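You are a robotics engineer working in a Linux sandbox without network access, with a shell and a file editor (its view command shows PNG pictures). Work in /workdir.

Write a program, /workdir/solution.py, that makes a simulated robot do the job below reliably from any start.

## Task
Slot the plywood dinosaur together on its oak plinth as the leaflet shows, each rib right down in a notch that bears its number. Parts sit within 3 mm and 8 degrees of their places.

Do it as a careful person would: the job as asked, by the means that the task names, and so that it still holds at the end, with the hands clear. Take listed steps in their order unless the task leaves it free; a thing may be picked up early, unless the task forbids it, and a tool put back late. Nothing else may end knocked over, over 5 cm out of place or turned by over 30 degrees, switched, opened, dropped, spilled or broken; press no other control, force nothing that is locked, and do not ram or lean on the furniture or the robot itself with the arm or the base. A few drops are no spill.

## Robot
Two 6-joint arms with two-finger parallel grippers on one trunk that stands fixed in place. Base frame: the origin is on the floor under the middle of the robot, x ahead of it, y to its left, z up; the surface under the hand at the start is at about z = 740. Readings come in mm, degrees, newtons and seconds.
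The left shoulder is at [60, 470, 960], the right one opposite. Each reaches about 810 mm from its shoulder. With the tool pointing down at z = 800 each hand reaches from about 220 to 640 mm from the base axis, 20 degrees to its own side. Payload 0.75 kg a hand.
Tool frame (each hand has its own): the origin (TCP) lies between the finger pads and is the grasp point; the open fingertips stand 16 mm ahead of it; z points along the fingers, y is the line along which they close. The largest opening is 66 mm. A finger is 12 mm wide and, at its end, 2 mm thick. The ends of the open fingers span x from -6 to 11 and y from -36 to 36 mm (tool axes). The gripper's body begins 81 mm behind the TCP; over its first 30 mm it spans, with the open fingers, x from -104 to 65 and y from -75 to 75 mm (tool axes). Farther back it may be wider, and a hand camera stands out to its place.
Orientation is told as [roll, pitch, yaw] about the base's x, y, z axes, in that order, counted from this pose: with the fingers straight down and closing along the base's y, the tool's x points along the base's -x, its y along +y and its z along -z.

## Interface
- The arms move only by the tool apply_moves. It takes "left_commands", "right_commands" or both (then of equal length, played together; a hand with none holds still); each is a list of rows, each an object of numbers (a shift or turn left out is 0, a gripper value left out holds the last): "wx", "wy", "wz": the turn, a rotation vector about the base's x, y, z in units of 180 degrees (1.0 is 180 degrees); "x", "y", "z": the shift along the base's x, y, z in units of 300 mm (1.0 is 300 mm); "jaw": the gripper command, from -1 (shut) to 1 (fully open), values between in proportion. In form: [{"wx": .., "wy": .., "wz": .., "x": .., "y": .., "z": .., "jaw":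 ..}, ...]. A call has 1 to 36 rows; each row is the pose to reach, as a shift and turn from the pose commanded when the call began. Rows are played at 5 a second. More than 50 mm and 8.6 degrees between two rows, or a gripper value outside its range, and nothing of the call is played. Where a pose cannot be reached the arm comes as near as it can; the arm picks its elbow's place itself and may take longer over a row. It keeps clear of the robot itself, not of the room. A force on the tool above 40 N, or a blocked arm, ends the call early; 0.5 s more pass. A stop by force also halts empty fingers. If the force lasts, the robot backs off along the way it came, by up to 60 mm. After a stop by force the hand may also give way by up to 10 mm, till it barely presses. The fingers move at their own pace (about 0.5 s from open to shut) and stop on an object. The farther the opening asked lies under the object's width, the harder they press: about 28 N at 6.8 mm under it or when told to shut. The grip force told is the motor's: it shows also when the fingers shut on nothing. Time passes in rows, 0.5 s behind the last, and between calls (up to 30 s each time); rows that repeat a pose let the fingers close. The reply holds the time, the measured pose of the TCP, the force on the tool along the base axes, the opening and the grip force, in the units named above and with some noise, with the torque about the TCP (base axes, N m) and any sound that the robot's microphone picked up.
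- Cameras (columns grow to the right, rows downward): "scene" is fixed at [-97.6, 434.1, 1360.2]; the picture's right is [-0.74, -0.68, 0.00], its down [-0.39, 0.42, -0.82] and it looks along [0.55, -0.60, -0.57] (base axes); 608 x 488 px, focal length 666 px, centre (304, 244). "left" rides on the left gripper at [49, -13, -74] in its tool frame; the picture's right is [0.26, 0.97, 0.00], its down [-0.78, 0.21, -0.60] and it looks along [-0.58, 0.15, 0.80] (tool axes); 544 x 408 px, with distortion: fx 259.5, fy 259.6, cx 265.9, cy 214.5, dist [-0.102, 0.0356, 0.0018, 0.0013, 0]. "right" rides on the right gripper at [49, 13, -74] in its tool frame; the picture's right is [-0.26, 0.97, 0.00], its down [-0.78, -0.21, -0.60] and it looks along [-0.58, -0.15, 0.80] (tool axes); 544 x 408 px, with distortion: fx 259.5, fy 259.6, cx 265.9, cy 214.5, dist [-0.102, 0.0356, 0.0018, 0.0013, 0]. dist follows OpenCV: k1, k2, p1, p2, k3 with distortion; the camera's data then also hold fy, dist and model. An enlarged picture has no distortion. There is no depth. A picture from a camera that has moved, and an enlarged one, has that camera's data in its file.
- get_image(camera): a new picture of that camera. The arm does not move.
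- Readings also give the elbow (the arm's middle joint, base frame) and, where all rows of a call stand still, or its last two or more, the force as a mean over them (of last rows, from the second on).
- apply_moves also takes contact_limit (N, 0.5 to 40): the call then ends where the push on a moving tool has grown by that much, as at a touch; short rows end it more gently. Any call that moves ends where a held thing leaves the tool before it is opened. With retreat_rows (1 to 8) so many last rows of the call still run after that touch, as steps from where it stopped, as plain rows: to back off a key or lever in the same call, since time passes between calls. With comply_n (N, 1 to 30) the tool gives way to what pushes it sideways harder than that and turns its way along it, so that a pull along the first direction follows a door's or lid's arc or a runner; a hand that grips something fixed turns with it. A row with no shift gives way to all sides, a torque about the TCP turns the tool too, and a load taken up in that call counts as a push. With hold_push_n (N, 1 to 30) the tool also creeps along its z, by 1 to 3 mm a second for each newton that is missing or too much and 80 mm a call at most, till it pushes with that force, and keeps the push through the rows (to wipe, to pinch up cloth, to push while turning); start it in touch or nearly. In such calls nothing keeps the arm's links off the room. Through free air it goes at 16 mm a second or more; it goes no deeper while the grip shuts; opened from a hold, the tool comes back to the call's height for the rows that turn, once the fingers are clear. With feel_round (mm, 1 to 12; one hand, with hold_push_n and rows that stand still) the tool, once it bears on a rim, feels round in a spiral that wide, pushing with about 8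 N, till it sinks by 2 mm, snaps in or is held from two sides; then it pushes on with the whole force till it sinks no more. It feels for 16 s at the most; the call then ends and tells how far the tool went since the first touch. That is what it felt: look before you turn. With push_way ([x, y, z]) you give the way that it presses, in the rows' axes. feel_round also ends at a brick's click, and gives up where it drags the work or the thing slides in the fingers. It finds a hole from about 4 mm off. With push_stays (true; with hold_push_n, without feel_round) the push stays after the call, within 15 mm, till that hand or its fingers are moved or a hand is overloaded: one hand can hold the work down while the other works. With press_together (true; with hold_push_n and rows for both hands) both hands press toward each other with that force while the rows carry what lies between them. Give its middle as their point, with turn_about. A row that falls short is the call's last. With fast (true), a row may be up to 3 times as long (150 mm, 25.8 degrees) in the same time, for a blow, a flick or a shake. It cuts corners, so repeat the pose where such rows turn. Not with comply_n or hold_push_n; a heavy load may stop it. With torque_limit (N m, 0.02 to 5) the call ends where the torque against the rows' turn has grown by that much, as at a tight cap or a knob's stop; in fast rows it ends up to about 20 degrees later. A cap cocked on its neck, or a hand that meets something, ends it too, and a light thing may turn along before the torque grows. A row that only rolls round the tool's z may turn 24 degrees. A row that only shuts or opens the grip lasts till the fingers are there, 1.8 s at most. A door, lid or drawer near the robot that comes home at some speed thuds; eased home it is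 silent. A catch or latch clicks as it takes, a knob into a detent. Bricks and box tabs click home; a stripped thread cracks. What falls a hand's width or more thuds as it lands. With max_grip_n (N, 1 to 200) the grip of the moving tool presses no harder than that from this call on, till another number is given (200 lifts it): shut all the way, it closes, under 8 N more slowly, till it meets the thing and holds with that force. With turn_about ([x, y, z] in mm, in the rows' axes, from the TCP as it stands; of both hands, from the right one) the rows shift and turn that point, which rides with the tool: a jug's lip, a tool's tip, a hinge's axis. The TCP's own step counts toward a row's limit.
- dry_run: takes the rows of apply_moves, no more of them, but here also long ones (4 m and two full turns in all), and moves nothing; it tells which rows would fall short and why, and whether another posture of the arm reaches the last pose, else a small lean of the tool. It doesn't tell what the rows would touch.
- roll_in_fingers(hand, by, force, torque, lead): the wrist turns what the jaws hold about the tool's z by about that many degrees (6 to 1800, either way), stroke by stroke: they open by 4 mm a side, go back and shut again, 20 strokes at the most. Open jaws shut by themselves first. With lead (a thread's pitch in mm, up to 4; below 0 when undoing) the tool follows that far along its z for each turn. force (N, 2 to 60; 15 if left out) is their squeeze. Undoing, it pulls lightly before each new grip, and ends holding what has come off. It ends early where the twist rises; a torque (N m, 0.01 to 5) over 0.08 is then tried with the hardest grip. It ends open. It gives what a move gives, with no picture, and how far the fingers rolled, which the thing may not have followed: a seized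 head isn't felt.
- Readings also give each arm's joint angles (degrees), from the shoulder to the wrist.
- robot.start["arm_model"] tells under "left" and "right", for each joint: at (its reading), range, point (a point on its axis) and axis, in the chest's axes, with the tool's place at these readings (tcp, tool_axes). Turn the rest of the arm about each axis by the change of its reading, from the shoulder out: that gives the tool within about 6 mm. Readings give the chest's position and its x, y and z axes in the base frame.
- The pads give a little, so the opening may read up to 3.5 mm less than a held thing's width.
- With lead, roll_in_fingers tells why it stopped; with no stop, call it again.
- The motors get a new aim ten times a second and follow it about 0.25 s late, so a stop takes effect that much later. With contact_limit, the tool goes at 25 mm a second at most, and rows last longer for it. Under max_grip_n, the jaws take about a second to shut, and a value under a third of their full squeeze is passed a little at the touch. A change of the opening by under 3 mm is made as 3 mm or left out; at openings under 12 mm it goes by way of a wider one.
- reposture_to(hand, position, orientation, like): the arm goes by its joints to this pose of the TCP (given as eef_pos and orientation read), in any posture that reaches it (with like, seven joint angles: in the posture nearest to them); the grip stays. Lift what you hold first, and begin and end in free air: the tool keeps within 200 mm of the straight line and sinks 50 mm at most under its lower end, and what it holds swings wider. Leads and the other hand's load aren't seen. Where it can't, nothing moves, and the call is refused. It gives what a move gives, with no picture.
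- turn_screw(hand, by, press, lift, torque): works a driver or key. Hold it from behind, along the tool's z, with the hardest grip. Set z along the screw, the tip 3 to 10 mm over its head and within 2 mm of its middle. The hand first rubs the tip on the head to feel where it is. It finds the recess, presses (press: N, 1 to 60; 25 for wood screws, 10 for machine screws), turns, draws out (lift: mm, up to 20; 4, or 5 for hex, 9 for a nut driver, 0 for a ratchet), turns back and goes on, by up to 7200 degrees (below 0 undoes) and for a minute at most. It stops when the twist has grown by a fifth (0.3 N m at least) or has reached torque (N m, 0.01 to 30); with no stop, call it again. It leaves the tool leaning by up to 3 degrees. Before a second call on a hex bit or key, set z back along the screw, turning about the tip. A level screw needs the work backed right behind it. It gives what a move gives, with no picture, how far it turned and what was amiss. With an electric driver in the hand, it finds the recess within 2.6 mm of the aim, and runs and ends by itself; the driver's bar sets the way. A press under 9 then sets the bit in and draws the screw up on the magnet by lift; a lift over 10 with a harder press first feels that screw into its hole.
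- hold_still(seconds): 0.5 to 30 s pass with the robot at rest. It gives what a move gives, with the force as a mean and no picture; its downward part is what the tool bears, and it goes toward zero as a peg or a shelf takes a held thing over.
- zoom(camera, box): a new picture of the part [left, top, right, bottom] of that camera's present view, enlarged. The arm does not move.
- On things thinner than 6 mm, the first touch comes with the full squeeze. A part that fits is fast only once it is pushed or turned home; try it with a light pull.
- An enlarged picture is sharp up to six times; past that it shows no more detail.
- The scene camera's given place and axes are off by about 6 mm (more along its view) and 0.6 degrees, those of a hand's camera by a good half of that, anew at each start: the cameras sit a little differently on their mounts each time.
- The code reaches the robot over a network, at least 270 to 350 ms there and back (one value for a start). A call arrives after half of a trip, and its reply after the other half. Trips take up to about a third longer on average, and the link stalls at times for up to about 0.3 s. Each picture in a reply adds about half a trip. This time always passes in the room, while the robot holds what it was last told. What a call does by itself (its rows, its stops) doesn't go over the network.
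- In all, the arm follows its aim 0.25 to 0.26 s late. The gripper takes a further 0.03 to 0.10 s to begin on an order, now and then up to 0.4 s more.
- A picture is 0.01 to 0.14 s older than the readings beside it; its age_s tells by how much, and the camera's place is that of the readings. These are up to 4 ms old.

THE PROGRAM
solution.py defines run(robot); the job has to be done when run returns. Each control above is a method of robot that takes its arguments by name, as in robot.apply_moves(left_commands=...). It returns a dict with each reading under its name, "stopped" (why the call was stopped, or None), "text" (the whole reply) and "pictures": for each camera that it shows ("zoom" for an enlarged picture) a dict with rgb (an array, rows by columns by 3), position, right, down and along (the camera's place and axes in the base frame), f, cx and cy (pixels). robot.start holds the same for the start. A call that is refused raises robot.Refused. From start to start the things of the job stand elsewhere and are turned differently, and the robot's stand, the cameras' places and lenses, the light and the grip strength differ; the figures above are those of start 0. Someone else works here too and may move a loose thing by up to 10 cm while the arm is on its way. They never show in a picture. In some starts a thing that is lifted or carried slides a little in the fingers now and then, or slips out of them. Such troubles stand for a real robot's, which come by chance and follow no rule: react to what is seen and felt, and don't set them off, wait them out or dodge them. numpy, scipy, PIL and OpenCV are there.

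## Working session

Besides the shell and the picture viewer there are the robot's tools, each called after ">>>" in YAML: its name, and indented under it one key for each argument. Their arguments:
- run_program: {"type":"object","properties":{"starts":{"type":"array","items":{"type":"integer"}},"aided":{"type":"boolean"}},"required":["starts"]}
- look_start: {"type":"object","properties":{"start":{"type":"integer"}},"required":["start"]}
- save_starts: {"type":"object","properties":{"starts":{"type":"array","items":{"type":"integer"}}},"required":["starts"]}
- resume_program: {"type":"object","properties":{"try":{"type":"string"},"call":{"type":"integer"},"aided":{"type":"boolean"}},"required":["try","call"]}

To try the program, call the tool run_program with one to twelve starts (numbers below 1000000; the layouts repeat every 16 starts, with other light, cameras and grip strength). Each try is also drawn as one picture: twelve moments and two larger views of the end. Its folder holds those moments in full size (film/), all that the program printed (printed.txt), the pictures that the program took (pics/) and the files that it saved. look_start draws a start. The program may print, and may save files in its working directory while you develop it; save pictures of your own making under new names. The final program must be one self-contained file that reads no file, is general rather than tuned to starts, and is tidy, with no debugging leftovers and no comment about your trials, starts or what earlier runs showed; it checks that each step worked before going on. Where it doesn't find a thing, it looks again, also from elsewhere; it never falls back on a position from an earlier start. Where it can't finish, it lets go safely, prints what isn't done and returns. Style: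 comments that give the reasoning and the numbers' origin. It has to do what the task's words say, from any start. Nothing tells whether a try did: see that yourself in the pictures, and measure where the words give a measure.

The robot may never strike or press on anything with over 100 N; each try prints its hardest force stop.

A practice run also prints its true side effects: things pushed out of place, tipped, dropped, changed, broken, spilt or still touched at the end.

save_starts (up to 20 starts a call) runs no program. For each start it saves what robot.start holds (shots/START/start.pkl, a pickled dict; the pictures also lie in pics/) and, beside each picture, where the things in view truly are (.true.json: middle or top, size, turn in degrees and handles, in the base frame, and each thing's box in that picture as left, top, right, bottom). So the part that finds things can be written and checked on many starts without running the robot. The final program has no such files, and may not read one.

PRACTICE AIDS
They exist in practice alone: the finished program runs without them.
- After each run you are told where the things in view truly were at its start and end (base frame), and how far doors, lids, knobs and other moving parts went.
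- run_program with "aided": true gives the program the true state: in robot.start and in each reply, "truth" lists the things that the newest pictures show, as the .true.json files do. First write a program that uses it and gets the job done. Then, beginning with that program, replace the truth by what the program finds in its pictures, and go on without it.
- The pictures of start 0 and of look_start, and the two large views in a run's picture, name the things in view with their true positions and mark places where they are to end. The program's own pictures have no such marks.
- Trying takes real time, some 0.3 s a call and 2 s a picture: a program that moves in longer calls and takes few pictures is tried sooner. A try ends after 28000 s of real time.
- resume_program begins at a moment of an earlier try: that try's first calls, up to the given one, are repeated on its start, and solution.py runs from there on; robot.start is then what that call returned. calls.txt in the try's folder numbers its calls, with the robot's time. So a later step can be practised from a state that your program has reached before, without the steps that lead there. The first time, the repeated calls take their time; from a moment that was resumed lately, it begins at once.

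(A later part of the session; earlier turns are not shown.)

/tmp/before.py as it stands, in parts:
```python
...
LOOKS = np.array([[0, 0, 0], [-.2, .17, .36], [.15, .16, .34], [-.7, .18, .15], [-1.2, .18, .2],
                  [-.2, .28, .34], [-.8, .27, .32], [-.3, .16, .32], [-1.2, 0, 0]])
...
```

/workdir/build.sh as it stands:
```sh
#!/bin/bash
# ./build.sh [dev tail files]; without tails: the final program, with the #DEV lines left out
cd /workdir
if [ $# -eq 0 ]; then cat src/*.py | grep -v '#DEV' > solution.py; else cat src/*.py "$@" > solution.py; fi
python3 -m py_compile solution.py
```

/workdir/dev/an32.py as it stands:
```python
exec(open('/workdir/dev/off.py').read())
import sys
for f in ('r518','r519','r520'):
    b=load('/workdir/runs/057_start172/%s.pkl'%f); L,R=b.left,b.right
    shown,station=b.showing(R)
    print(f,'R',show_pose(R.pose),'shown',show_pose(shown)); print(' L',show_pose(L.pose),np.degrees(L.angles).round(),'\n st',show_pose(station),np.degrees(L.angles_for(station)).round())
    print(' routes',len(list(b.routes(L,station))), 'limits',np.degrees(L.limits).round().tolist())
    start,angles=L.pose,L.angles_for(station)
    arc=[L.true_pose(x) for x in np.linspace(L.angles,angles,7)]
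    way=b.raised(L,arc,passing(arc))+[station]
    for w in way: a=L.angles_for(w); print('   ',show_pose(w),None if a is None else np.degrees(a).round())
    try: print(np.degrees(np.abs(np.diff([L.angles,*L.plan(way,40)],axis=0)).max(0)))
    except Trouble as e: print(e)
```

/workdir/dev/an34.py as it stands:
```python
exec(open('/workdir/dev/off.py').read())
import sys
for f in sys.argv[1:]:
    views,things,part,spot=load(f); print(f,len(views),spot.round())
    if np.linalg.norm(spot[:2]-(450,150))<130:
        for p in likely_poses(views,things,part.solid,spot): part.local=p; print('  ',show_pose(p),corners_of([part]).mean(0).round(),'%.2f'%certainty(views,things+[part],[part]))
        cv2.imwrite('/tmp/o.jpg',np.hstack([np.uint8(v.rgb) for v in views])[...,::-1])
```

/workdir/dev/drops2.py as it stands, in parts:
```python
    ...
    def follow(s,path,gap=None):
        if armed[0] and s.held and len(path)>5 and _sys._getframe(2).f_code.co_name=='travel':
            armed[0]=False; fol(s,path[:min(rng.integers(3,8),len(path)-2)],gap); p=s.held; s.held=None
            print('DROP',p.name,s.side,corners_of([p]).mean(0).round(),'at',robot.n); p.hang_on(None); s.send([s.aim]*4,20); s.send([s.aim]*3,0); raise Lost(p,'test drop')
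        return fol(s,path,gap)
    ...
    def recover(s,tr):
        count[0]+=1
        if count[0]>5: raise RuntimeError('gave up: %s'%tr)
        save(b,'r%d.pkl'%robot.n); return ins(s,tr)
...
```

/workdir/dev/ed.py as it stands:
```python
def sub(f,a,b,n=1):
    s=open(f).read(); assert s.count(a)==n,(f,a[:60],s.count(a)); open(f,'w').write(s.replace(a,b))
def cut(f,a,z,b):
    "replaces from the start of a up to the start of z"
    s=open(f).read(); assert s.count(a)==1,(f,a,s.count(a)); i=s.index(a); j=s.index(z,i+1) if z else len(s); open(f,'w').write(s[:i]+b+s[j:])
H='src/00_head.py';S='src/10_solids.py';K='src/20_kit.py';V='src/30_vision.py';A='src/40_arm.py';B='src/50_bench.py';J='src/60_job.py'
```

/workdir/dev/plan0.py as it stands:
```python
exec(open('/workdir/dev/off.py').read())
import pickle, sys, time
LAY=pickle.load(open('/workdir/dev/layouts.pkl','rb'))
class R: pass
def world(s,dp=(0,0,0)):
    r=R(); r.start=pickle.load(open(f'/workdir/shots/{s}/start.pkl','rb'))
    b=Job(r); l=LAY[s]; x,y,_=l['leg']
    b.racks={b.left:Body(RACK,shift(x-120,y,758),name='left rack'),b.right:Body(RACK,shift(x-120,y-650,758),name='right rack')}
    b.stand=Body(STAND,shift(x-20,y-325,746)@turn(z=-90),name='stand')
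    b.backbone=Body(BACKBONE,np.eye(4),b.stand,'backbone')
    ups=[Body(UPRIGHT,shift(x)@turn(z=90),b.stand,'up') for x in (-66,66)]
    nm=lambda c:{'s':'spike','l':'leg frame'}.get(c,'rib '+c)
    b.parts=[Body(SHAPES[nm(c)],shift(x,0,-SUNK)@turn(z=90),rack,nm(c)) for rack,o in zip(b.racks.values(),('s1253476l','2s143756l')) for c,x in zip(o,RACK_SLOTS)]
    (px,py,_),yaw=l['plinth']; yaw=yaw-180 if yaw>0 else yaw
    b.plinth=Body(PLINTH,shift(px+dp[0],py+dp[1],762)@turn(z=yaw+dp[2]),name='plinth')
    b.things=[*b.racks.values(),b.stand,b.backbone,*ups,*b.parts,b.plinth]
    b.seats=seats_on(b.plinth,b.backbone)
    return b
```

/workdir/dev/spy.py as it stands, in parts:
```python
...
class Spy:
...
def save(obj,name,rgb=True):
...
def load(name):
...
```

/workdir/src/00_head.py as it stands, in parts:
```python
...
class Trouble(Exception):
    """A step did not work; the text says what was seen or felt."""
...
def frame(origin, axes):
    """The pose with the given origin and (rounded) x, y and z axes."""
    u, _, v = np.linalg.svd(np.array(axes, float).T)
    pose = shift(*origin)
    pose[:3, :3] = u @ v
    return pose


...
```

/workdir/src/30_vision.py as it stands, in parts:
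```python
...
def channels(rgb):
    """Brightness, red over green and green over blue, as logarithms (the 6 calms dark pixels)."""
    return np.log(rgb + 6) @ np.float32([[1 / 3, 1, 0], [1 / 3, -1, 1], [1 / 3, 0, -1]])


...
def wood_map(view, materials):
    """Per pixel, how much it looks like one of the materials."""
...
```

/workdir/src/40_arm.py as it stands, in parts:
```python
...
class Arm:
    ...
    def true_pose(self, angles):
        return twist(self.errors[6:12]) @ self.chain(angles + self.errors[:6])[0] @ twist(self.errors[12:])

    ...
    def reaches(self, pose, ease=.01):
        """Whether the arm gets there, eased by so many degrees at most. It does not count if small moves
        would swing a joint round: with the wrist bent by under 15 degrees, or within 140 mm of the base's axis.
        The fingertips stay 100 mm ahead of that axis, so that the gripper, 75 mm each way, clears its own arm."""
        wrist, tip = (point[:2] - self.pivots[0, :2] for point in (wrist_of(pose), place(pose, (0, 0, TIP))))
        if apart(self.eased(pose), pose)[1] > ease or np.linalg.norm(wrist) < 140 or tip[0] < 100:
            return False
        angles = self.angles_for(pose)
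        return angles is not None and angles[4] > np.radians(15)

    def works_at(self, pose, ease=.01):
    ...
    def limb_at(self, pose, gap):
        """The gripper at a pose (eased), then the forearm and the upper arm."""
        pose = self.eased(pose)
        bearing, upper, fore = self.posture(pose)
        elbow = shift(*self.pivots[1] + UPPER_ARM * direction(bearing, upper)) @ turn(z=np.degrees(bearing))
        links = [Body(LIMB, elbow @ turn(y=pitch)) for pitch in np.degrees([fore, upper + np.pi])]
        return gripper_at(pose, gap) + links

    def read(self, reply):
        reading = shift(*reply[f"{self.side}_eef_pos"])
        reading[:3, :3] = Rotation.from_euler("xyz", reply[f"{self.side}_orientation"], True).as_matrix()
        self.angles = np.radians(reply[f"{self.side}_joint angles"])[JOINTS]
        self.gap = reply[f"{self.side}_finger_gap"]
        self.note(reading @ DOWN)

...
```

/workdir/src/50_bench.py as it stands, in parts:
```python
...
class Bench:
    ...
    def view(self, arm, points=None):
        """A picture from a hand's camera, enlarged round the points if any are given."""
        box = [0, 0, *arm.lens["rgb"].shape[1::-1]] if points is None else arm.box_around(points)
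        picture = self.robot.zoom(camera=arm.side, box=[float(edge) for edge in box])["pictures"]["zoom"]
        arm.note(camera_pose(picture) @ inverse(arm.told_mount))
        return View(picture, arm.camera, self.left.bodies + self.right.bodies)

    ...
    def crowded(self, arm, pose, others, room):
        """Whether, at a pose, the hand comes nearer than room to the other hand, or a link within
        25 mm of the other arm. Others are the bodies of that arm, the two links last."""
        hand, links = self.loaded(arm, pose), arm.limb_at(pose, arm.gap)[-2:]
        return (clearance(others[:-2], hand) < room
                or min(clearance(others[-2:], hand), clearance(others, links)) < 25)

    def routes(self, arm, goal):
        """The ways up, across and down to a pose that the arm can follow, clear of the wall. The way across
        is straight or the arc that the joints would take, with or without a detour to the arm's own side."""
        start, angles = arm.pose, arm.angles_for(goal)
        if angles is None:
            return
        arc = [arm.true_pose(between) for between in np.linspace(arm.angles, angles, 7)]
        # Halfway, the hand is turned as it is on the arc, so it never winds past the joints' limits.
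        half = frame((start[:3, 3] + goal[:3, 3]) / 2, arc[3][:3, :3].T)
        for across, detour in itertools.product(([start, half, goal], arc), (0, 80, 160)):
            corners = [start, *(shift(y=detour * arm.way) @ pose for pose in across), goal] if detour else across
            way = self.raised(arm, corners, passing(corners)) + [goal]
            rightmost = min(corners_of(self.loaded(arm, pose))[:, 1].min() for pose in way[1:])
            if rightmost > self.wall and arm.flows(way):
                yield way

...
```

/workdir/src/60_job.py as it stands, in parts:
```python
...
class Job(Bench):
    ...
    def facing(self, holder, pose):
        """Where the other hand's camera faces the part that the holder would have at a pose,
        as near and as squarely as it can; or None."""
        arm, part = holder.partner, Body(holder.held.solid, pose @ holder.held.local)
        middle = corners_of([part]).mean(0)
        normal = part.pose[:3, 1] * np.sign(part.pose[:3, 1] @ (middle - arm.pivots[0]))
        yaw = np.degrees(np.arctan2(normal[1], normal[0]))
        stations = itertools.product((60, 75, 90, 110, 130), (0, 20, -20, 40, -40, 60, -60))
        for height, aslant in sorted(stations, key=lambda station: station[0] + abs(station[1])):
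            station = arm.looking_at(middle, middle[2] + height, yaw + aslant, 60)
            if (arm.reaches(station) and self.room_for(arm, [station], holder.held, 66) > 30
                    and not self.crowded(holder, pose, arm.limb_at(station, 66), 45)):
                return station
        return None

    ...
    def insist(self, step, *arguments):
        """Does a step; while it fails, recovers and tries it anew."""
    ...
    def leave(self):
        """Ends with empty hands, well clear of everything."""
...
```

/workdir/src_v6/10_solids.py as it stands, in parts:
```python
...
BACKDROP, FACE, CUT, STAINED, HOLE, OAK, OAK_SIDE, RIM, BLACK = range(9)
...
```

View /tmp/o.jpg

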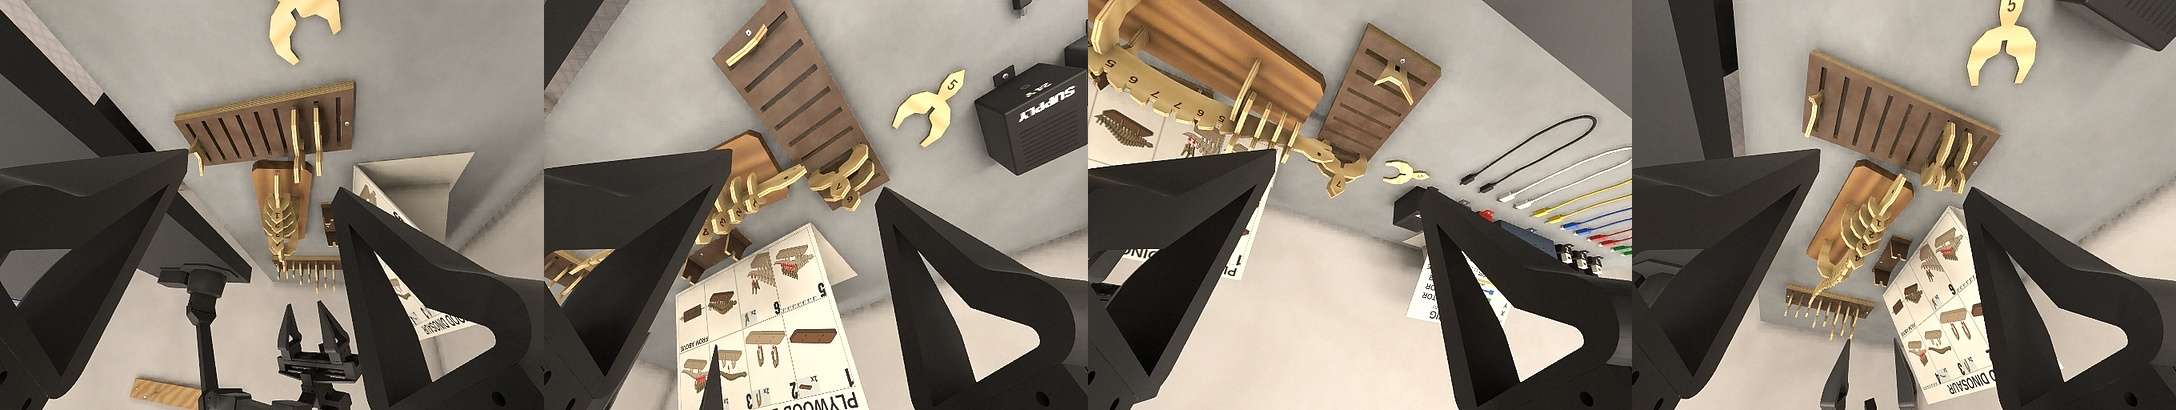

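```bash
cd /workdir; sed -n 1,75p src/30_vision.py; sed -n 215,281p src/30_vision.py; grep -n "FACE\|CUT" src/10_solids.py src/00_head.py
```

```text
# ---------------------------------------------------------------- seeing

def channels(rgb):
    """Brightness, red over green and green over blue, as logarithms (the 6 calms dark pixels)."""
    return np.log(rgb + 6) @ np.float32([[1 / 3, 1, 0], [1 / 3, -1, 1], [1 / 3, 0, -1]])


def sample(image, pixels):
    return cv2.remap(image, pixels.astype(np.float32), None, cv2.INTER_LINEAR, borderMode=cv2.BORDER_REPLICATE)


class View:
    """An undistorted picture, the camera that took it and the grippers as they stood then."""

    def __init__(self, picture, camera, grippers):
        self.rgb = np.float32(picture["rgb"])
        self.focus, self.centre = picture["f"], np.array([picture["cx"], picture["cy"]]) - .5
        self.camera, self.grippers = camera, grippers

    def pixels(self, points):
        return points[..., :2] / np.maximum(points[..., 2:], 1) * self.focus + self.centre

    def rays(self, pixels):
        return np.c_[(pixels - self.centre) / self.focus, np.ones(len(pixels))]

    def within(self, pixels):
        return ((pixels > 3) & (pixels < np.array(self.rgb.shape[1::-1]) - 4)).all(-1)

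    def cast(self, bodies, rays):
        """Depth, body, facet and material of what each ray meets first."""
        found = [np.full(len(rays), np.inf), *np.zeros((3, len(rays)), int)]
        for number, body in enumerate([*bodies, *self.grippers]):
            eye = inverse(body.pose) @ self.camera.pose
            depth, facet, material = body.solid.cast(eye[:3, 3], rays @ eye[:3, :3].T)
            nearer = depth < found[0]
            found = [np.where(nearer, new, old) for new, old in zip((depth, number + 1, facet, material), found)]
        return found


class Edges:
    """Points on the edges of some bodies that a view should show, with the materials on both sides.
    A point counts if no other edge comes within room pixels of it."""

    def __init__(self, view, scene, bodies, room=2.0):
        poses = [inverse(view.camera.pose) @ body.pose for body in bodies]
        self.view, self.bodies = view, bodies
        self.owner = np.concatenate([np.full(len(body.solid.points), k) for k, body in enumerate(bodies)])
        self.points = np.vstack([place(pose, body.solid.points) for pose, body in zip(poses, bodies)])
        self.along = np.vstack([body.solid.tangents @ pose[:3, :3].T for pose, body in zip(poses, bodies)])
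        self.pixels = view.pixels(self.points)
        # In the picture, and not hidden by anything more than 0.15 mm ahead of it.
        self.keep((self.points[:, 2] > 20) & view.within(self.pixels))
        self.keep(view.cast(scene, self.points)[0] > 1 - .15 / self.points[:, 2])
        self.along = view.pixels(self.points + .1 * self.along) - self.pixels
        length = np.linalg.norm(self.along, axis=1) + 1e-9
        self.along /= length[:, None]
        self.across = self.along[:, ::-1] * (1, -1)
        beside = np.vstack([self.pixels + self.across * offset for offset in (-room, -.05, .05, room)])
        _, body, facet, material = (found.reshape(4, -1) for found in view.cast(scene, view.rays(beside)))
        self.sides = material[1:3].T
        # An edge between two pieces of plywood shows only by its shading, so it is a weak witness.
        self.clear = (material[1] != material[2]) & ~np.isin(self.sides, (FACE, CUT)).all(1)
        # Left out: edges within the black gripper, and those foreshortened to under a quarter.
        self.keep((material[0] == material[1]) & (material[2] == material[3])
                  & (self.clear | (body[1] != body[2]) | (facet[1] != facet[2]))
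                  & (self.sides != BLACK).any(1) & (length * self.points[:, 2] / view.focus > .025))

    def keep(self, chosen):
        for name, value in vars(self).items():
            if isinstance(value, np.ndarray):
                setattr(self, name, value[chosen])

    def slopes(self, free):
        """Pixels by which each edge moves across itself per unit error of the free bodies."""
        x, y, z = self.points.T
        total = total + errors
    return gained


def wood_map(view, materials):
    """Per pixel, how much it looks like one of the materials."""
    looks = channels(cv2.GaussianBlur(view.rgb, (0, 0), 1.2))
    # Wood is yellower than all else, so the least yellow third of the lit pixels shows the cast of grey.
    lit = looks[looks[..., 0] > np.percentile(looks[..., 0], 40)]
    looks -= np.median(lit[lit[:, 2] <= np.percentile(lit[:, 2], 33)], 0)
    misfit = (((looks[..., None, :] - LOOKS) / (.4, .05, .08)) ** 2).sum(-1)
    odds = np.exp(-misfit / 2) + 1e-4 * (np.arange(len(LOOKS)) == BACKDROP)
    odds[..., [HOLE, OAK_SIDE, RIM]] = 0
    return np.float32(odds[..., list(materials)].sum(-1) / odds.sum(-1))


def likely_places(view, bodies, materials, headings, around):
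    """Poses on the table, within 300 mm of a point, where a patch of the materials has the plan of
    the bodies: the best, and up to two that are nearly as good. The first body carries the others."""
    cell, start = 3.0, bodies[0].pose
    height = start[2, 3]
    x, y = np.meshgrid(*(middle + np.arange(-450, 450, cell) for middle in around[:2]))
    points = place(inverse(view.camera.pose), np.dstack([x, y, np.full_like(x, height)]))
    pixels = view.pixels(points)
    shown = view.within(pixels) & (points[..., 2] > 50)
    shown[shown] = view.cast([], points[shown])[0] > 1
    wood = sample(wood_map(view, materials), pixels)
    found = []
    for angle in headings:
        plan = np.zeros((181, 181), np.uint8)
        for body in bodies:
            corners = place(turn(z=angle) @ inverse(start) @ body.pose, body.solid.corners)
            for ring in np.split(np.int32(np.rint(corners[:, :2] / cell)) + 90, 2):
                cv2.fillPoly(plan, [ring], 1)
        rim = np.float32(cv2.dilate(plan, np.ones((13, 13))) - cv2.dilate(plan, np.ones((3, 3))))
        merit = (cv2.filter2D((wood - .2) * shown, -1, np.float32(plan / plan.sum()), borderType=0)
                 - cv2.filter2D(wood * shown, -1, rim / rim.sum(), borderType=0))
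        merit[np.hypot(x - around[0], y - around[1]) > 300] = -1
        for _ in range(3):
            top = np.unravel_index(merit.argmax(), merit.shape)
            found.append((merit[top], shift(x[top], y[top], height) @ turn(z=angle)))
            merit[np.hypot(x - x[top], y - y[top]) < 60] = -1
    found.sort(key=lambda entry: -entry[0])
    best = []
    for merit, pose in found:
        if merit > max(.15, .8 * found[0][0]) and all(max(apart(pose, other)) > 30 for other in best):
            best.append(pose)
    return best[:3]


def stray_plywood(views, scene, points):
    """How far the views speak for plywood at a grid of points. A view that shows plywood where the
    scene has none counts for it, one that shows something else counts against it."""
    total = 0
    for view in views:
        wood = wood_map(view, (FACE, CUT))
        rays = view.rays(np.indices(wood.shape)[::-1].reshape(2, -1).T)
        depth, _, _, material = (found.reshape(wood.shape) for found in view.cast(scene, rays))
        known = cv2.dilate(np.float32(np.isin(material, (FACE, CUT))), np.ones((5, 5)))
        local = place(inverse(view.camera.pose), points.reshape(len(points), -1, 3))
        pixels = view.pixels(local)
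        shown = view.within(pixels) & (local[..., 2] < sample(np.float32(np.minimum(depth, 1e4)), pixels))
        total = total + shown * sample(wood * (1 - .8 * known) - (1 - wood), pixels)
    return total.reshape(points.shape[:-1]) / len(views)


def likely_poses(views, scene, solid, spot):
src/10_solids.py:3:BACKDROP, FACE, CUT, STAINED, HOLE, OAK, OAK_SIDE, RIM, BLACK = range(9)
src/10_solids.py:24:    def __init__(self, outline, thickness, flat=False, holes=(), face=FACE, side=CUT, pitch=2.0):
```

```bash
cd /workdir; sed -n 1,14p src/10_solids.py; cat > dev/an35.py <<'E'
exec(open('/workdir/dev/off.py').read())
views,things,part,spot=load('/workdir/runs/057_start180/fits/712_lost.pkl')
v=views[1]
looks = channels(cv2.GaussianBlur(v.rgb, (0, 0), 1.2)); lit = looks[looks[..., 0] > np.percentile(looks[..., 0], 40)]
g=np.median(lit[lit[:, 2] <= np.percentile(lit[:, 2], 33)], 0); print('grey',g)
for p in ((368,102),(385,100),(392,125),(413,74)): print(v.rgb[p[1],p[0]],looks[p[1],p[0]]-g,wood_map(v,(FACE,CUT))[p[1],p[0]])
cv2.imwrite('/tmp/o.jpg',np.hstack([np.uint8(255*wood_map(v,(FACE,CUT))) for v in views]))
E
python3 dev/an35.py
```

```text
# ---------------------------------------------------------------- solids and bodies

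BACKDROP, FACE, CUT, STAINED, HOLE, OAK, OAK_SIDE, RIM, BLACK = range(9)
# How the materials look beside the grey table, measured in hand camera pictures as logarithms:
# brightness, red over green, green over blue. Differences of these ignore light and colour cast.
LOOKS = np.array([[0, 0, 0], [-.2, .17, .36], [.15, .16, .34], [-.7, .18, .15], [-1.2, .18, .2],
                  [-.2, .28, .34], [-.8, .27, .32], [-.3, .16, .32], [-1.2, 0, 0]])


def dotted(segments, pitch):
    """Points along straight edges, and the edges' directions there."""
    points, tangents = [], []
    for start, end in segments:
        length = np.linalg.norm(end - start)
grey [5.22 0.03 0.06]
[254. 235. 163.] [0.18 0.04 0.3 ] 0.98106205
[255. 255. 189.] [ 0.25 -0.03  0.23] 0.032955162
[254. 234. 161.] [0.17 0.04 0.3 ] 0.9875864
[254. 246. 180.] [ 0.22 -0.01  0.24] 0.14939503
```

View /tmp/o.jpg

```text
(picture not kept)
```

```bash
cd /workdir; cp -r src src_v7; python3 - <<'E'
exec(open('dev/ed.py').read())
sub(V,'''    looks = channels(cv2.GaussianBlur(view.rgb, (0, 0), 1.2))
    # Wood''','''    smooth = cv2.GaussianBlur(view.rgb, (0, 0), 1.2)
    looks = channels(smooth)
    # Wood''')
sub(V,'''    misfit = (((looks[..., None, :] - LOOKS) / (.4, .05, .08)) ** 2).sum(-1)
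    odds = np.exp(-misfit / 2) +''','''    misfits = ((looks[..., None, :] - LOOKS) / (.4, .05, .08)) ** 2
    misfits[smooth[..., 0] > 248, :, 1] = 0   # where red is burnt out, red over green tells nothing
    odds = np.exp(-misfits.sum(-1) / 2) +''')
sub(B,'''        arc = [arm.true_pose(between) for between in np.linspace(arm.angles, angles, 7)]
        # Halfway, the hand is turned as it is on the arc, so it never winds past the joints' limits.
        half = frame((start[:3, 3] + goal[:3, 3]) / 2, arc[3][:3, :3].T)
''','''        # Steps of 20 degrees at most leave a margin to the 25 that a joint may turn in a row.
        steps = max(3, int(np.degrees(np.abs(angles - arm.angles).max()) / 2 / 20) + 1)
        arc = [arm.true_pose(between) for between in np.linspace(arm.angles, angles, 2 * steps + 1)]
        # Halfway, the hand is turned as it is on the arc, so it never winds past the joints' limits.
        half = frame((start[:3, 3] + goal[:3, 3]) / 2, arc[steps][:3, :3].T)
''')
sub(A,'''        The fingertips stay 100 mm ahead of that axis, so that the gripper, 75 mm each way, clears its own arm."""
''','''        The fingertips stay 100 mm ahead of that axis, so that the gripper, 75 mm each way, clears its own arm.
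        The wrist's two rolls keep 6 degrees to their limits, for the corrections that follow."""
''')
sub(A,'''        return angles is not None and angles[4] > np.radians(15)
''','''        return (angles is not None and angles[4] > np.radians(15)
                and np.all(np.abs(angles[3::2]) < self.limits[3::2, 1] - np.radians(6)))
''')
sub(J,'''                    and not self.crowded(holder, pose, arm.limb_at(station, 66), 45)):
''','''                    and not self.crowded(holder, pose, arm.limb_at(station, 66), 45)
                    and any(self.routes(arm, station))):
''')
E
python3 dev/an32.py | grep routes; python3 dev/an34.py /workdir/runs/057_start180/fits/{695,712}_lost.pkl; cat dev/plan4.py
```

```text
 routes 2 limits [[-175.0, 175.0], [-104.0, 70.0], [2.0, 178.0], [-175.0, 175.0], [-105.0, 126.0], [-175.0, 175.0]]
 routes 2 limits [[-175.0, 175.0], [-104.0, 70.0], [2.0, 178.0], [-175.0, 175.0], [-105.0, 126.0], [-175.0, 175.0]]
 routes 2 limits [[-175.0, 175.0], [-104.0, 70.0], [2.0, 178.0], [-175.0, 175.0], [-105.0, 126.0], [-175.0, 175.0]]
/workdir/runs/057_start180/fits/695_lost.pkl 4 [389.  53. 740.]
   [419.  -91.9 837.9] [ -43.7  -95.5 -102.5] [420. -50. 840.] 0.38
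   [439.2 -26.4 805.7] [ -0.6 -52.1  88.9] [418. -49. 835.] 0.39
   [440.8 -18.  811.7] [  1.  -59.9  89.7] [419. -44. 837.] 0.32
   [ 418.7 -109.   837.8] [-40.1 -88.1 -94.7] [414. -67. 843.] 0.32
   [428.  -44.8 818.8] [ 10.7 -57.7  96.1] [413. -74. 845.] 0.36
/workdir/runs/057_start180/fits/712_lost.pkl 4 [416.  61. 740.]
   [512.2 169.3 744.3] [-84.7 -20.9  28.2] [490. 205. 747.] 0.26
   [419.5 -92.4 834. ] [ -46.7  -92.6 -101.1] [421. -50. 837.] 0.46
   [ 422.  -108.7  835.9] [-36.3 -88.7 -97.4] [417. -67. 842.] 0.36
   [ 415.7 -106.9  836.3] [-52.  -91.1 -98.5] [419. -65. 838.] 0.35
   [441.3 -13.7 811.2] [  7.9 -63.   90. ] [422. -43. 835.] 0.29
exec(open('/workdir/dev/plan0.py').read())
WARN=[]
def put(arm,pose):
    a=arm.angles_for(pose)
    if a is None: raise Trouble('unreach %s %s'%(arm.side,show_pose(pose)))
    arm.angles=a; arm.rebuild()
def sim(b):
    # kinematic stand-in for the robot
    for arm in b.arms:
        def move(*goals,pace=40,gap=None,touching=False,arm=arm):
            path=arm.plan(goals,pace); j=np.degrees(np.abs(np.diff([arm.angles]+path,axis=0)).max()); w=np.degrees(min(a[4] for a in path)); WARN.extend(['!%s%.0f/%.0f'%(arm.side[0],j,w)] if j>25 or w<10 else []); arm.angles=path[-1]; arm.gap=arm.gap if gap is None else gap; arm.rebuild()
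        arm.move=move
    out=[]; b.tried=collections.Counter(); sb=b.stand_by
    def stand_by(a,gap=None,room=40,height=1000): WARN.append("^"+a.side[0]); sb(a,gap,room)
    b.stand_by=stand_by
    for k,seat in enumerate(b.seats):
        try:
            part=b.part_for(seat); arm,grip,_=b.choose(part,seat); G=grip_table(part.name)[0]
            idx=lambda g:[i for i,x in enumerate(G) if x is g][0]
            s=('' if part.parent is not b.racks[b.left] else '*')+arm.side[0]+str(idx(grip))+('~%.0f'%apart(arm.eased(part.pose@grip),part.pose@grip)[1]).replace('~0','')
            b.travel(arm,part.pose@grip@shift(z=-STANDOFF),AJAR); arm.move(part.pose@grip,gap=6); b.hold(arm,part,grip); arm.move(shift(z=17)@arm.pose)
            for _ in range(4):
                if b.can_seat(arm,seat): break
                pose,grip=b.choose_meeting(arm,seat); b.travel(arm,pose); t=arm.partner
                b.travel(t,part.pose@grip@shift(z=-95),20,room=10); t.move(part.pose@grip,gap=6); arm.held=None; b.hold(t,part,grip); arm.move(arm.pose@shift(z=-100),gap=20)
                arm=t; s+='>'+arm.side[0]+str(idx(grip))
            flip=b.way_round(arm,part,inverse(part.local),seat); b.travel(arm,b.overview(arm,seat,flip))
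            shown,st=b.showing(arm); d=apart(shown,arm.pose)
            if d[0]>1: b.travel(arm,shown); s+='(%.0f)'%d[0] if d[0]>30 else ''
            b.travel(arm.partner,st,66,room=10)
            b.travel(arm,shift(z=seat.clear+25)@seat.pose@flip@inverse(part.local)); arm.move(seat.pose@flip@inverse(part.local))
            arm.held,seat.part=None,part; part.parent,part.local=seat.parent,seat.local@flip
            arm.move(arm.pose@shift(z=-45),gap=13)
        except Trouble as e:
            s='FAIL%d(%s)'%(k,e)
            for a in b.arms: a.held=None; put(a,shift(330, 300 * a.way, 1000) @ pointing(-60 * a.way, 30))
            seat.part=part; part.parent,part.local=seat.parent,seat.local
        out.append(s+''.join(WARN)); WARN.clear()
    return ' '.join(out)
if __name__=='__main__':
  for s in map(int,sys.argv[1:]):
    t=time.time(); b=world(s); print(s,sim(b),'%.0fs'%(time.time()-t),flush=True)
```

```bash
cd /workdir; export OMP_NUM_THREADS=1 OPENBLAS_NUM_THREADS=1; (timeout 560 python3 dev/plan4.py 0 1 2 3 4 5 6 7 | grep -v choose > /tmp/p1.txt) & (timeout 560 python3 dev/plan4.py 8 9 10 11 12 13 14 15 | grep -v choose > /tmp/p2.txt); wait; cat /tmp/p1.txt /tmp/p2.txt | cut -c1-260
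```

```text
0 *l11>r1^r^l r0^l r0^l *l0^r^r *r2^l^l^l *l3^r^r *l13>r0^l *r2~2^l *l11>r0^r^l *l11>r0^r^l^l r2^l r0^l r3^l r0^l r0^l r0^l r0^l r0 *r0^l^l 49s
1 *l11>r1^l r0^l r0^l *r0^l *r2^l *l13>r0^r^l *r2^l *r2^l *l11>r0^r^l *l11>r0^r^l r3 r0^l r3^l r0^l r0^l r0^l r0^l r0 *r0^l 39s
2 *l11>r1^l r0 r0^l *r0^l^l *r2^l *r0^l *r2^l *r0^l *l11>r0^l r0^l r2 r0 r0 r0 r0 r0 *r2^l r0 *r0^l 33s
3 *l5^r^r r0^l^l r0^l *l0^r^r *r2^l^l^l *l0^r^r *l3^r *l2^r *l11>r0^l *l11>r0^r^l^l r2^l r0^l r3^l r0^l r0^l r0^l r0^l r0 *r0^l^l 40s
4 *l11>r1^l r0^l r0^l *r0^l *r2^l *l13>r0^r^l *l13>r0^r^l *r0^l *r2~2^l *r2^l r3 r0 r3^l r0^l r0^l r0^l r0^l r0 *r0^l 39s
5 *l5^r^r r0^l^l r0^l *l0^r^r *l2^r *l2^r *l2^r *l2^r *l11>r0^l^l r0^l r3^l r0^l r0^l r0^l r0^l r0^l *l11>r0^l^l r0 *r2^l^l^l 40s
6 *l11>r1^r^l r0^l r0^l *l0^r^r *r2^l^l^l *l13>r0^r^l *l13>r0^r^l *r2~2^l *l11>r0^l *l11>r0^l^l r6^l r0^l r2^l r0^l r0^l r0^l r0^l r0 *r0^l^l 42s
7 *l11>r1^l r0 r0^l *r0^l *r2^l *r0^l *r2^l *r0 *l11>r0 *r2^l r2 r0 r3 r0 r0 r0 r0^l r0 *r0^l 37s
8 *l11~8>r1^l r0 r0^l *r0^l^l *r2^l *l13>r0^l *l13>r0^l *r2^l *l11~1>r0^l r0^l r3>l12>r1 r0 r0 r0 r0 r1 *l11>r0^l r0 *r0^l 43s
9 *l11~8>r1^l r0 r0 *r0^l^l *r2^l *l13>r0^r^l *l13>r0^l *r2^l r1 r0 r6 r0 r0 r0 r0 *l11~1>r0 *l11>r0 r0 *r0^l 36s
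10 *l11>r1^l r0 r0^l *r0^l^l *r2^l *r0^l *r2^l *r0^l *l11>r0^l *r2^l r2>l13>r0 r0 r7>l12>r1^l r0 r0 r0 r0^l r0 *r4^l 36s
11 *l11>r1 r0^l r0^l *r0 *r2^l^l *r0 *r2^l *r0^l^l *l11>r0^r^l^l *r2^l r2 r0 r3 r0 r0^l r0^l r0^l r0 *r0^l 38s
12 *l11>r1^r^l r0^l r0^l *l0^r^r *l3^r *l0^r *l13>r0^l *r2~2^l *l11>r0^r^l *l11>r0^r r2>l13>r0^l^l r0^l r3^l r0^l r0^l r0^l r0^l r0^l *l1>r10>l11>r0^l 43s
13 *l11~8>r1^l r0 r0 *r0^l^l *r2^l *l13>r0^r^l *l13>r0^l *r2 r1 r0^l r3>l12>r1 r0 r0 r0 r0 *l11~1>r0 *l11>r0 r0 *r0^l 37s
14 *l11>r1^l r0^l r0^l *l0^r^r *l3^r *l2^r *l13>r0^l *r2~2^l *l11>r0^l *l11>r0^l r6^l r0^l r3^l r0^l r0^l r0^l r0^l r0^l *r0^l 41s
15 *l11>r1^r^l r0^l r0^l *r0^l *r2^l *l1^r^r *l13>r0^l *r2^l *l11>r0^l *l11>r0^r^l r3^l r0^l r3^l r0^l r0^l r0^l r0^l r0^l *l11>r0 42s
```

```bash
cd /workdir; cat > dev/t27.py <<'E'
def run(robot):
    global SPY,REC
    SPY=robot=Spy(robot); REC=True; out=_sys.stdout; _sys.stdout=open('log.txt','w',buffering=1)
    b=load('/workdir/runs/057_start172/r518.pkl'); L,R=b.left,b.right
    try:
        b.recover(Trouble('stuck'))
        for k in (7,8):
            print('=== seat',k); b.insist(b.fill,b.seats[k]); print('=== ok at',robot.n)
        b.leave(); msg='done'
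    except Exception as e: _tb.print_exc(file=_sys.stdout); save(b,'fail.pkl'); msg=repr(e)
    _sys.stdout=out; print(msg)
E
./build.sh dev/spy.py dev/t27.py; echo built
```

```text
built
```

>>> resume_program:
  try: "057_start172"
  call: 518

```text
start 172: the program ran to its end; ended at 1355 s after 79 calls; force stops 0; side effects: none; picture: runs/058_start172/film.png
truly, at the start (base frame, mm): oak plinth middle [380.0, -114.0, 751.0], turned -70.0 degrees; leg frame middle [535.0, 155.0, 796.0], turned 0.0 degrees; dinosaur backbone middle [515.0, -179.0, 785.0], turned -90.0 degrees; size one rib middle [325.0, 155.0, 778.0], turned 0.0 degrees; size two rib middle [295.0, -495.0, 783.0], turned 0.0 degrees; size three rib middle [415.0, 155.0, 787.0], turned 0.0 degrees; size four rib middle [385.0, -495.0, 792.0], turned 0.0 degrees; size five rib middle [385.0, 155.0, 796.0], turned 0.0 degrees; size six rib middle [505.0, -495.0, 801.0], turned 0.0 degrees; size seven rib middle [475.0, 155.0, 805.0], turned 0.0 degrees; size seven rib middle [445.0, -495.0, 805.0], turned 0.0 degrees; size six rib middle [505.0, 155.0, 801.0], turned 0.0 degrees; size five rib middle [475.0, -495.0, 796.0], turned 0.0 degrees; size four rib middle [445.0, 155.0, 792.0], turned 0.0 degrees; size three rib middle [415.0, -495.0, 787.0], turned 0.0 degrees; size two rib middle [355.0, 155.0, 783.0], turned 0.0 degrees
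truly, at the end (base frame, mm): oak plinth middle [381.0, -113.0, 751.0], turned -69.0 degrees; leg frame middle [358.0, -52.0, 800.0], turned 111.0 degrees; leg frame middle [405.0, -175.0, 800.0], turned 111.0 degrees; dinosaur backbone middle [385.0, -122.0, 843.0], turned -69.0 degrees; size one rib middle [330.0, 21.0, 840.0], turned -69.0 degrees; size two rib middle [295.0, -495.0, 783.0], turned 0.0 degrees; size three rib middle [346.0, -21.0, 849.0], turned -69.0 degrees; size four rib middle [385.0, -495.0, 792.0], turned 0.0 degrees; size five rib middle [362.0, -62.0, 862.0], turned -69.0 degrees; size six rib middle [505.0, -495.0, 801.0], turned 0.0 degrees; size seven rib middle [475.0, 155.0, 805.0], turned 0.0 degrees; size seven rib middle [445.0, -495.0, 805.0], turned 0.0 degrees; size six rib middle [370.0, -83.0, 867.0], turned -69.0 degrees; size five rib middle [475.0, -495.0, 796.0], turned 0.0 degrees; size four rib middle [354.0, -41.0, 856.0], turned -69.0 degrees; size three rib middle [415.0, -495.0, 787.0], turned 0.0 degrees
done
```

```bash
cd /workdir; grep -n "Setback\|sits\|ok at" runs/058_start172/log.txt; ./build.sh; cp solution.py tidy_059.py; wc -l solution.py; awk 'length>120{print FILENAME": "FNR": "length}' solution.py; grep -n "DEV\|SPY\|REC\b\|open(\|pickle\|truth\|import" solution.py; grep -n "print(" solution.py; sed -n 1,40p solution.py
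```

```text
15:  sits 0.2 mm 0.1 deg
16:=== ok at 542
37:  sits 0.1 mm 0.1 deg
38:=== ok at 595
1966 solution.py
11:import collections
12:import copy
13:import functools
14:import itertools
16:import cv2
17:import numpy as np
18:from scipy.ndimage import gaussian_filter
19:from scipy.optimize import least_squares, linear_sum_assignment
20:from scipy.spatial import ConvexHull
21:from scipy.spatial.transform import Rotation
1122:                    print(f"Setback: {trouble}.")
1911:                print(f"Setback: {trouble}.")
1922:                    print(f"Setback: {trouble}.")
1959:        print("The dinosaur is complete.")
1961:        print(f"The dinosaur is not complete: {trouble}.")
1962:        print("Not in place:", ", ".join(seat.name for seat in job.seats if not seat.part) or "see above")
1966:        print(f"The hands may not be clear: {trouble}.")
"""Slots the plywood dinosaur together on its oak plinth, in the leaflet's order.

The joints have 0.6 mm of slack, while the arms' readings are off by millimetres and degrees. So the
program keeps a model of everything on the table, fits that model's edges to the hand cameras' pictures,
and calibrates both arms against it. Then, for each seat in turn, it picks the part, passes it to the
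other hand where reach or grip ask for that, measures how it lies in the fingers, lowers it in by feel
and measures how it sits.

Lengths are in mm and poses are 4 x 4 matrices.
"""
import collections
import copy
import functools
import itertools

import cv2
import numpy as np
from scipy.ndimage import gaussian_filter
from scipy.optimize import least_squares, linear_sum_assignment
from scipy.spatial import ConvexHull
from scipy.spatial.transform import Rotation


class Trouble(Exception):
    """A step did not work; the text says what was seen or felt."""


# ---------------------------------------------------------------- poses

def twist(six):
    """The pose made of a shift and a rotation vector."""
    pose = np.eye(4)
    pose[:3, :3] = cv2.Rodrigues(np.array(six[3:], float))[0]
    pose[:3, 3] = six[:3]
    return pose


def untwist(pose):
    return np.r_[pose[:3, 3], Rotation.from_matrix(pose[:3, :3]).as_rotvec()]
```

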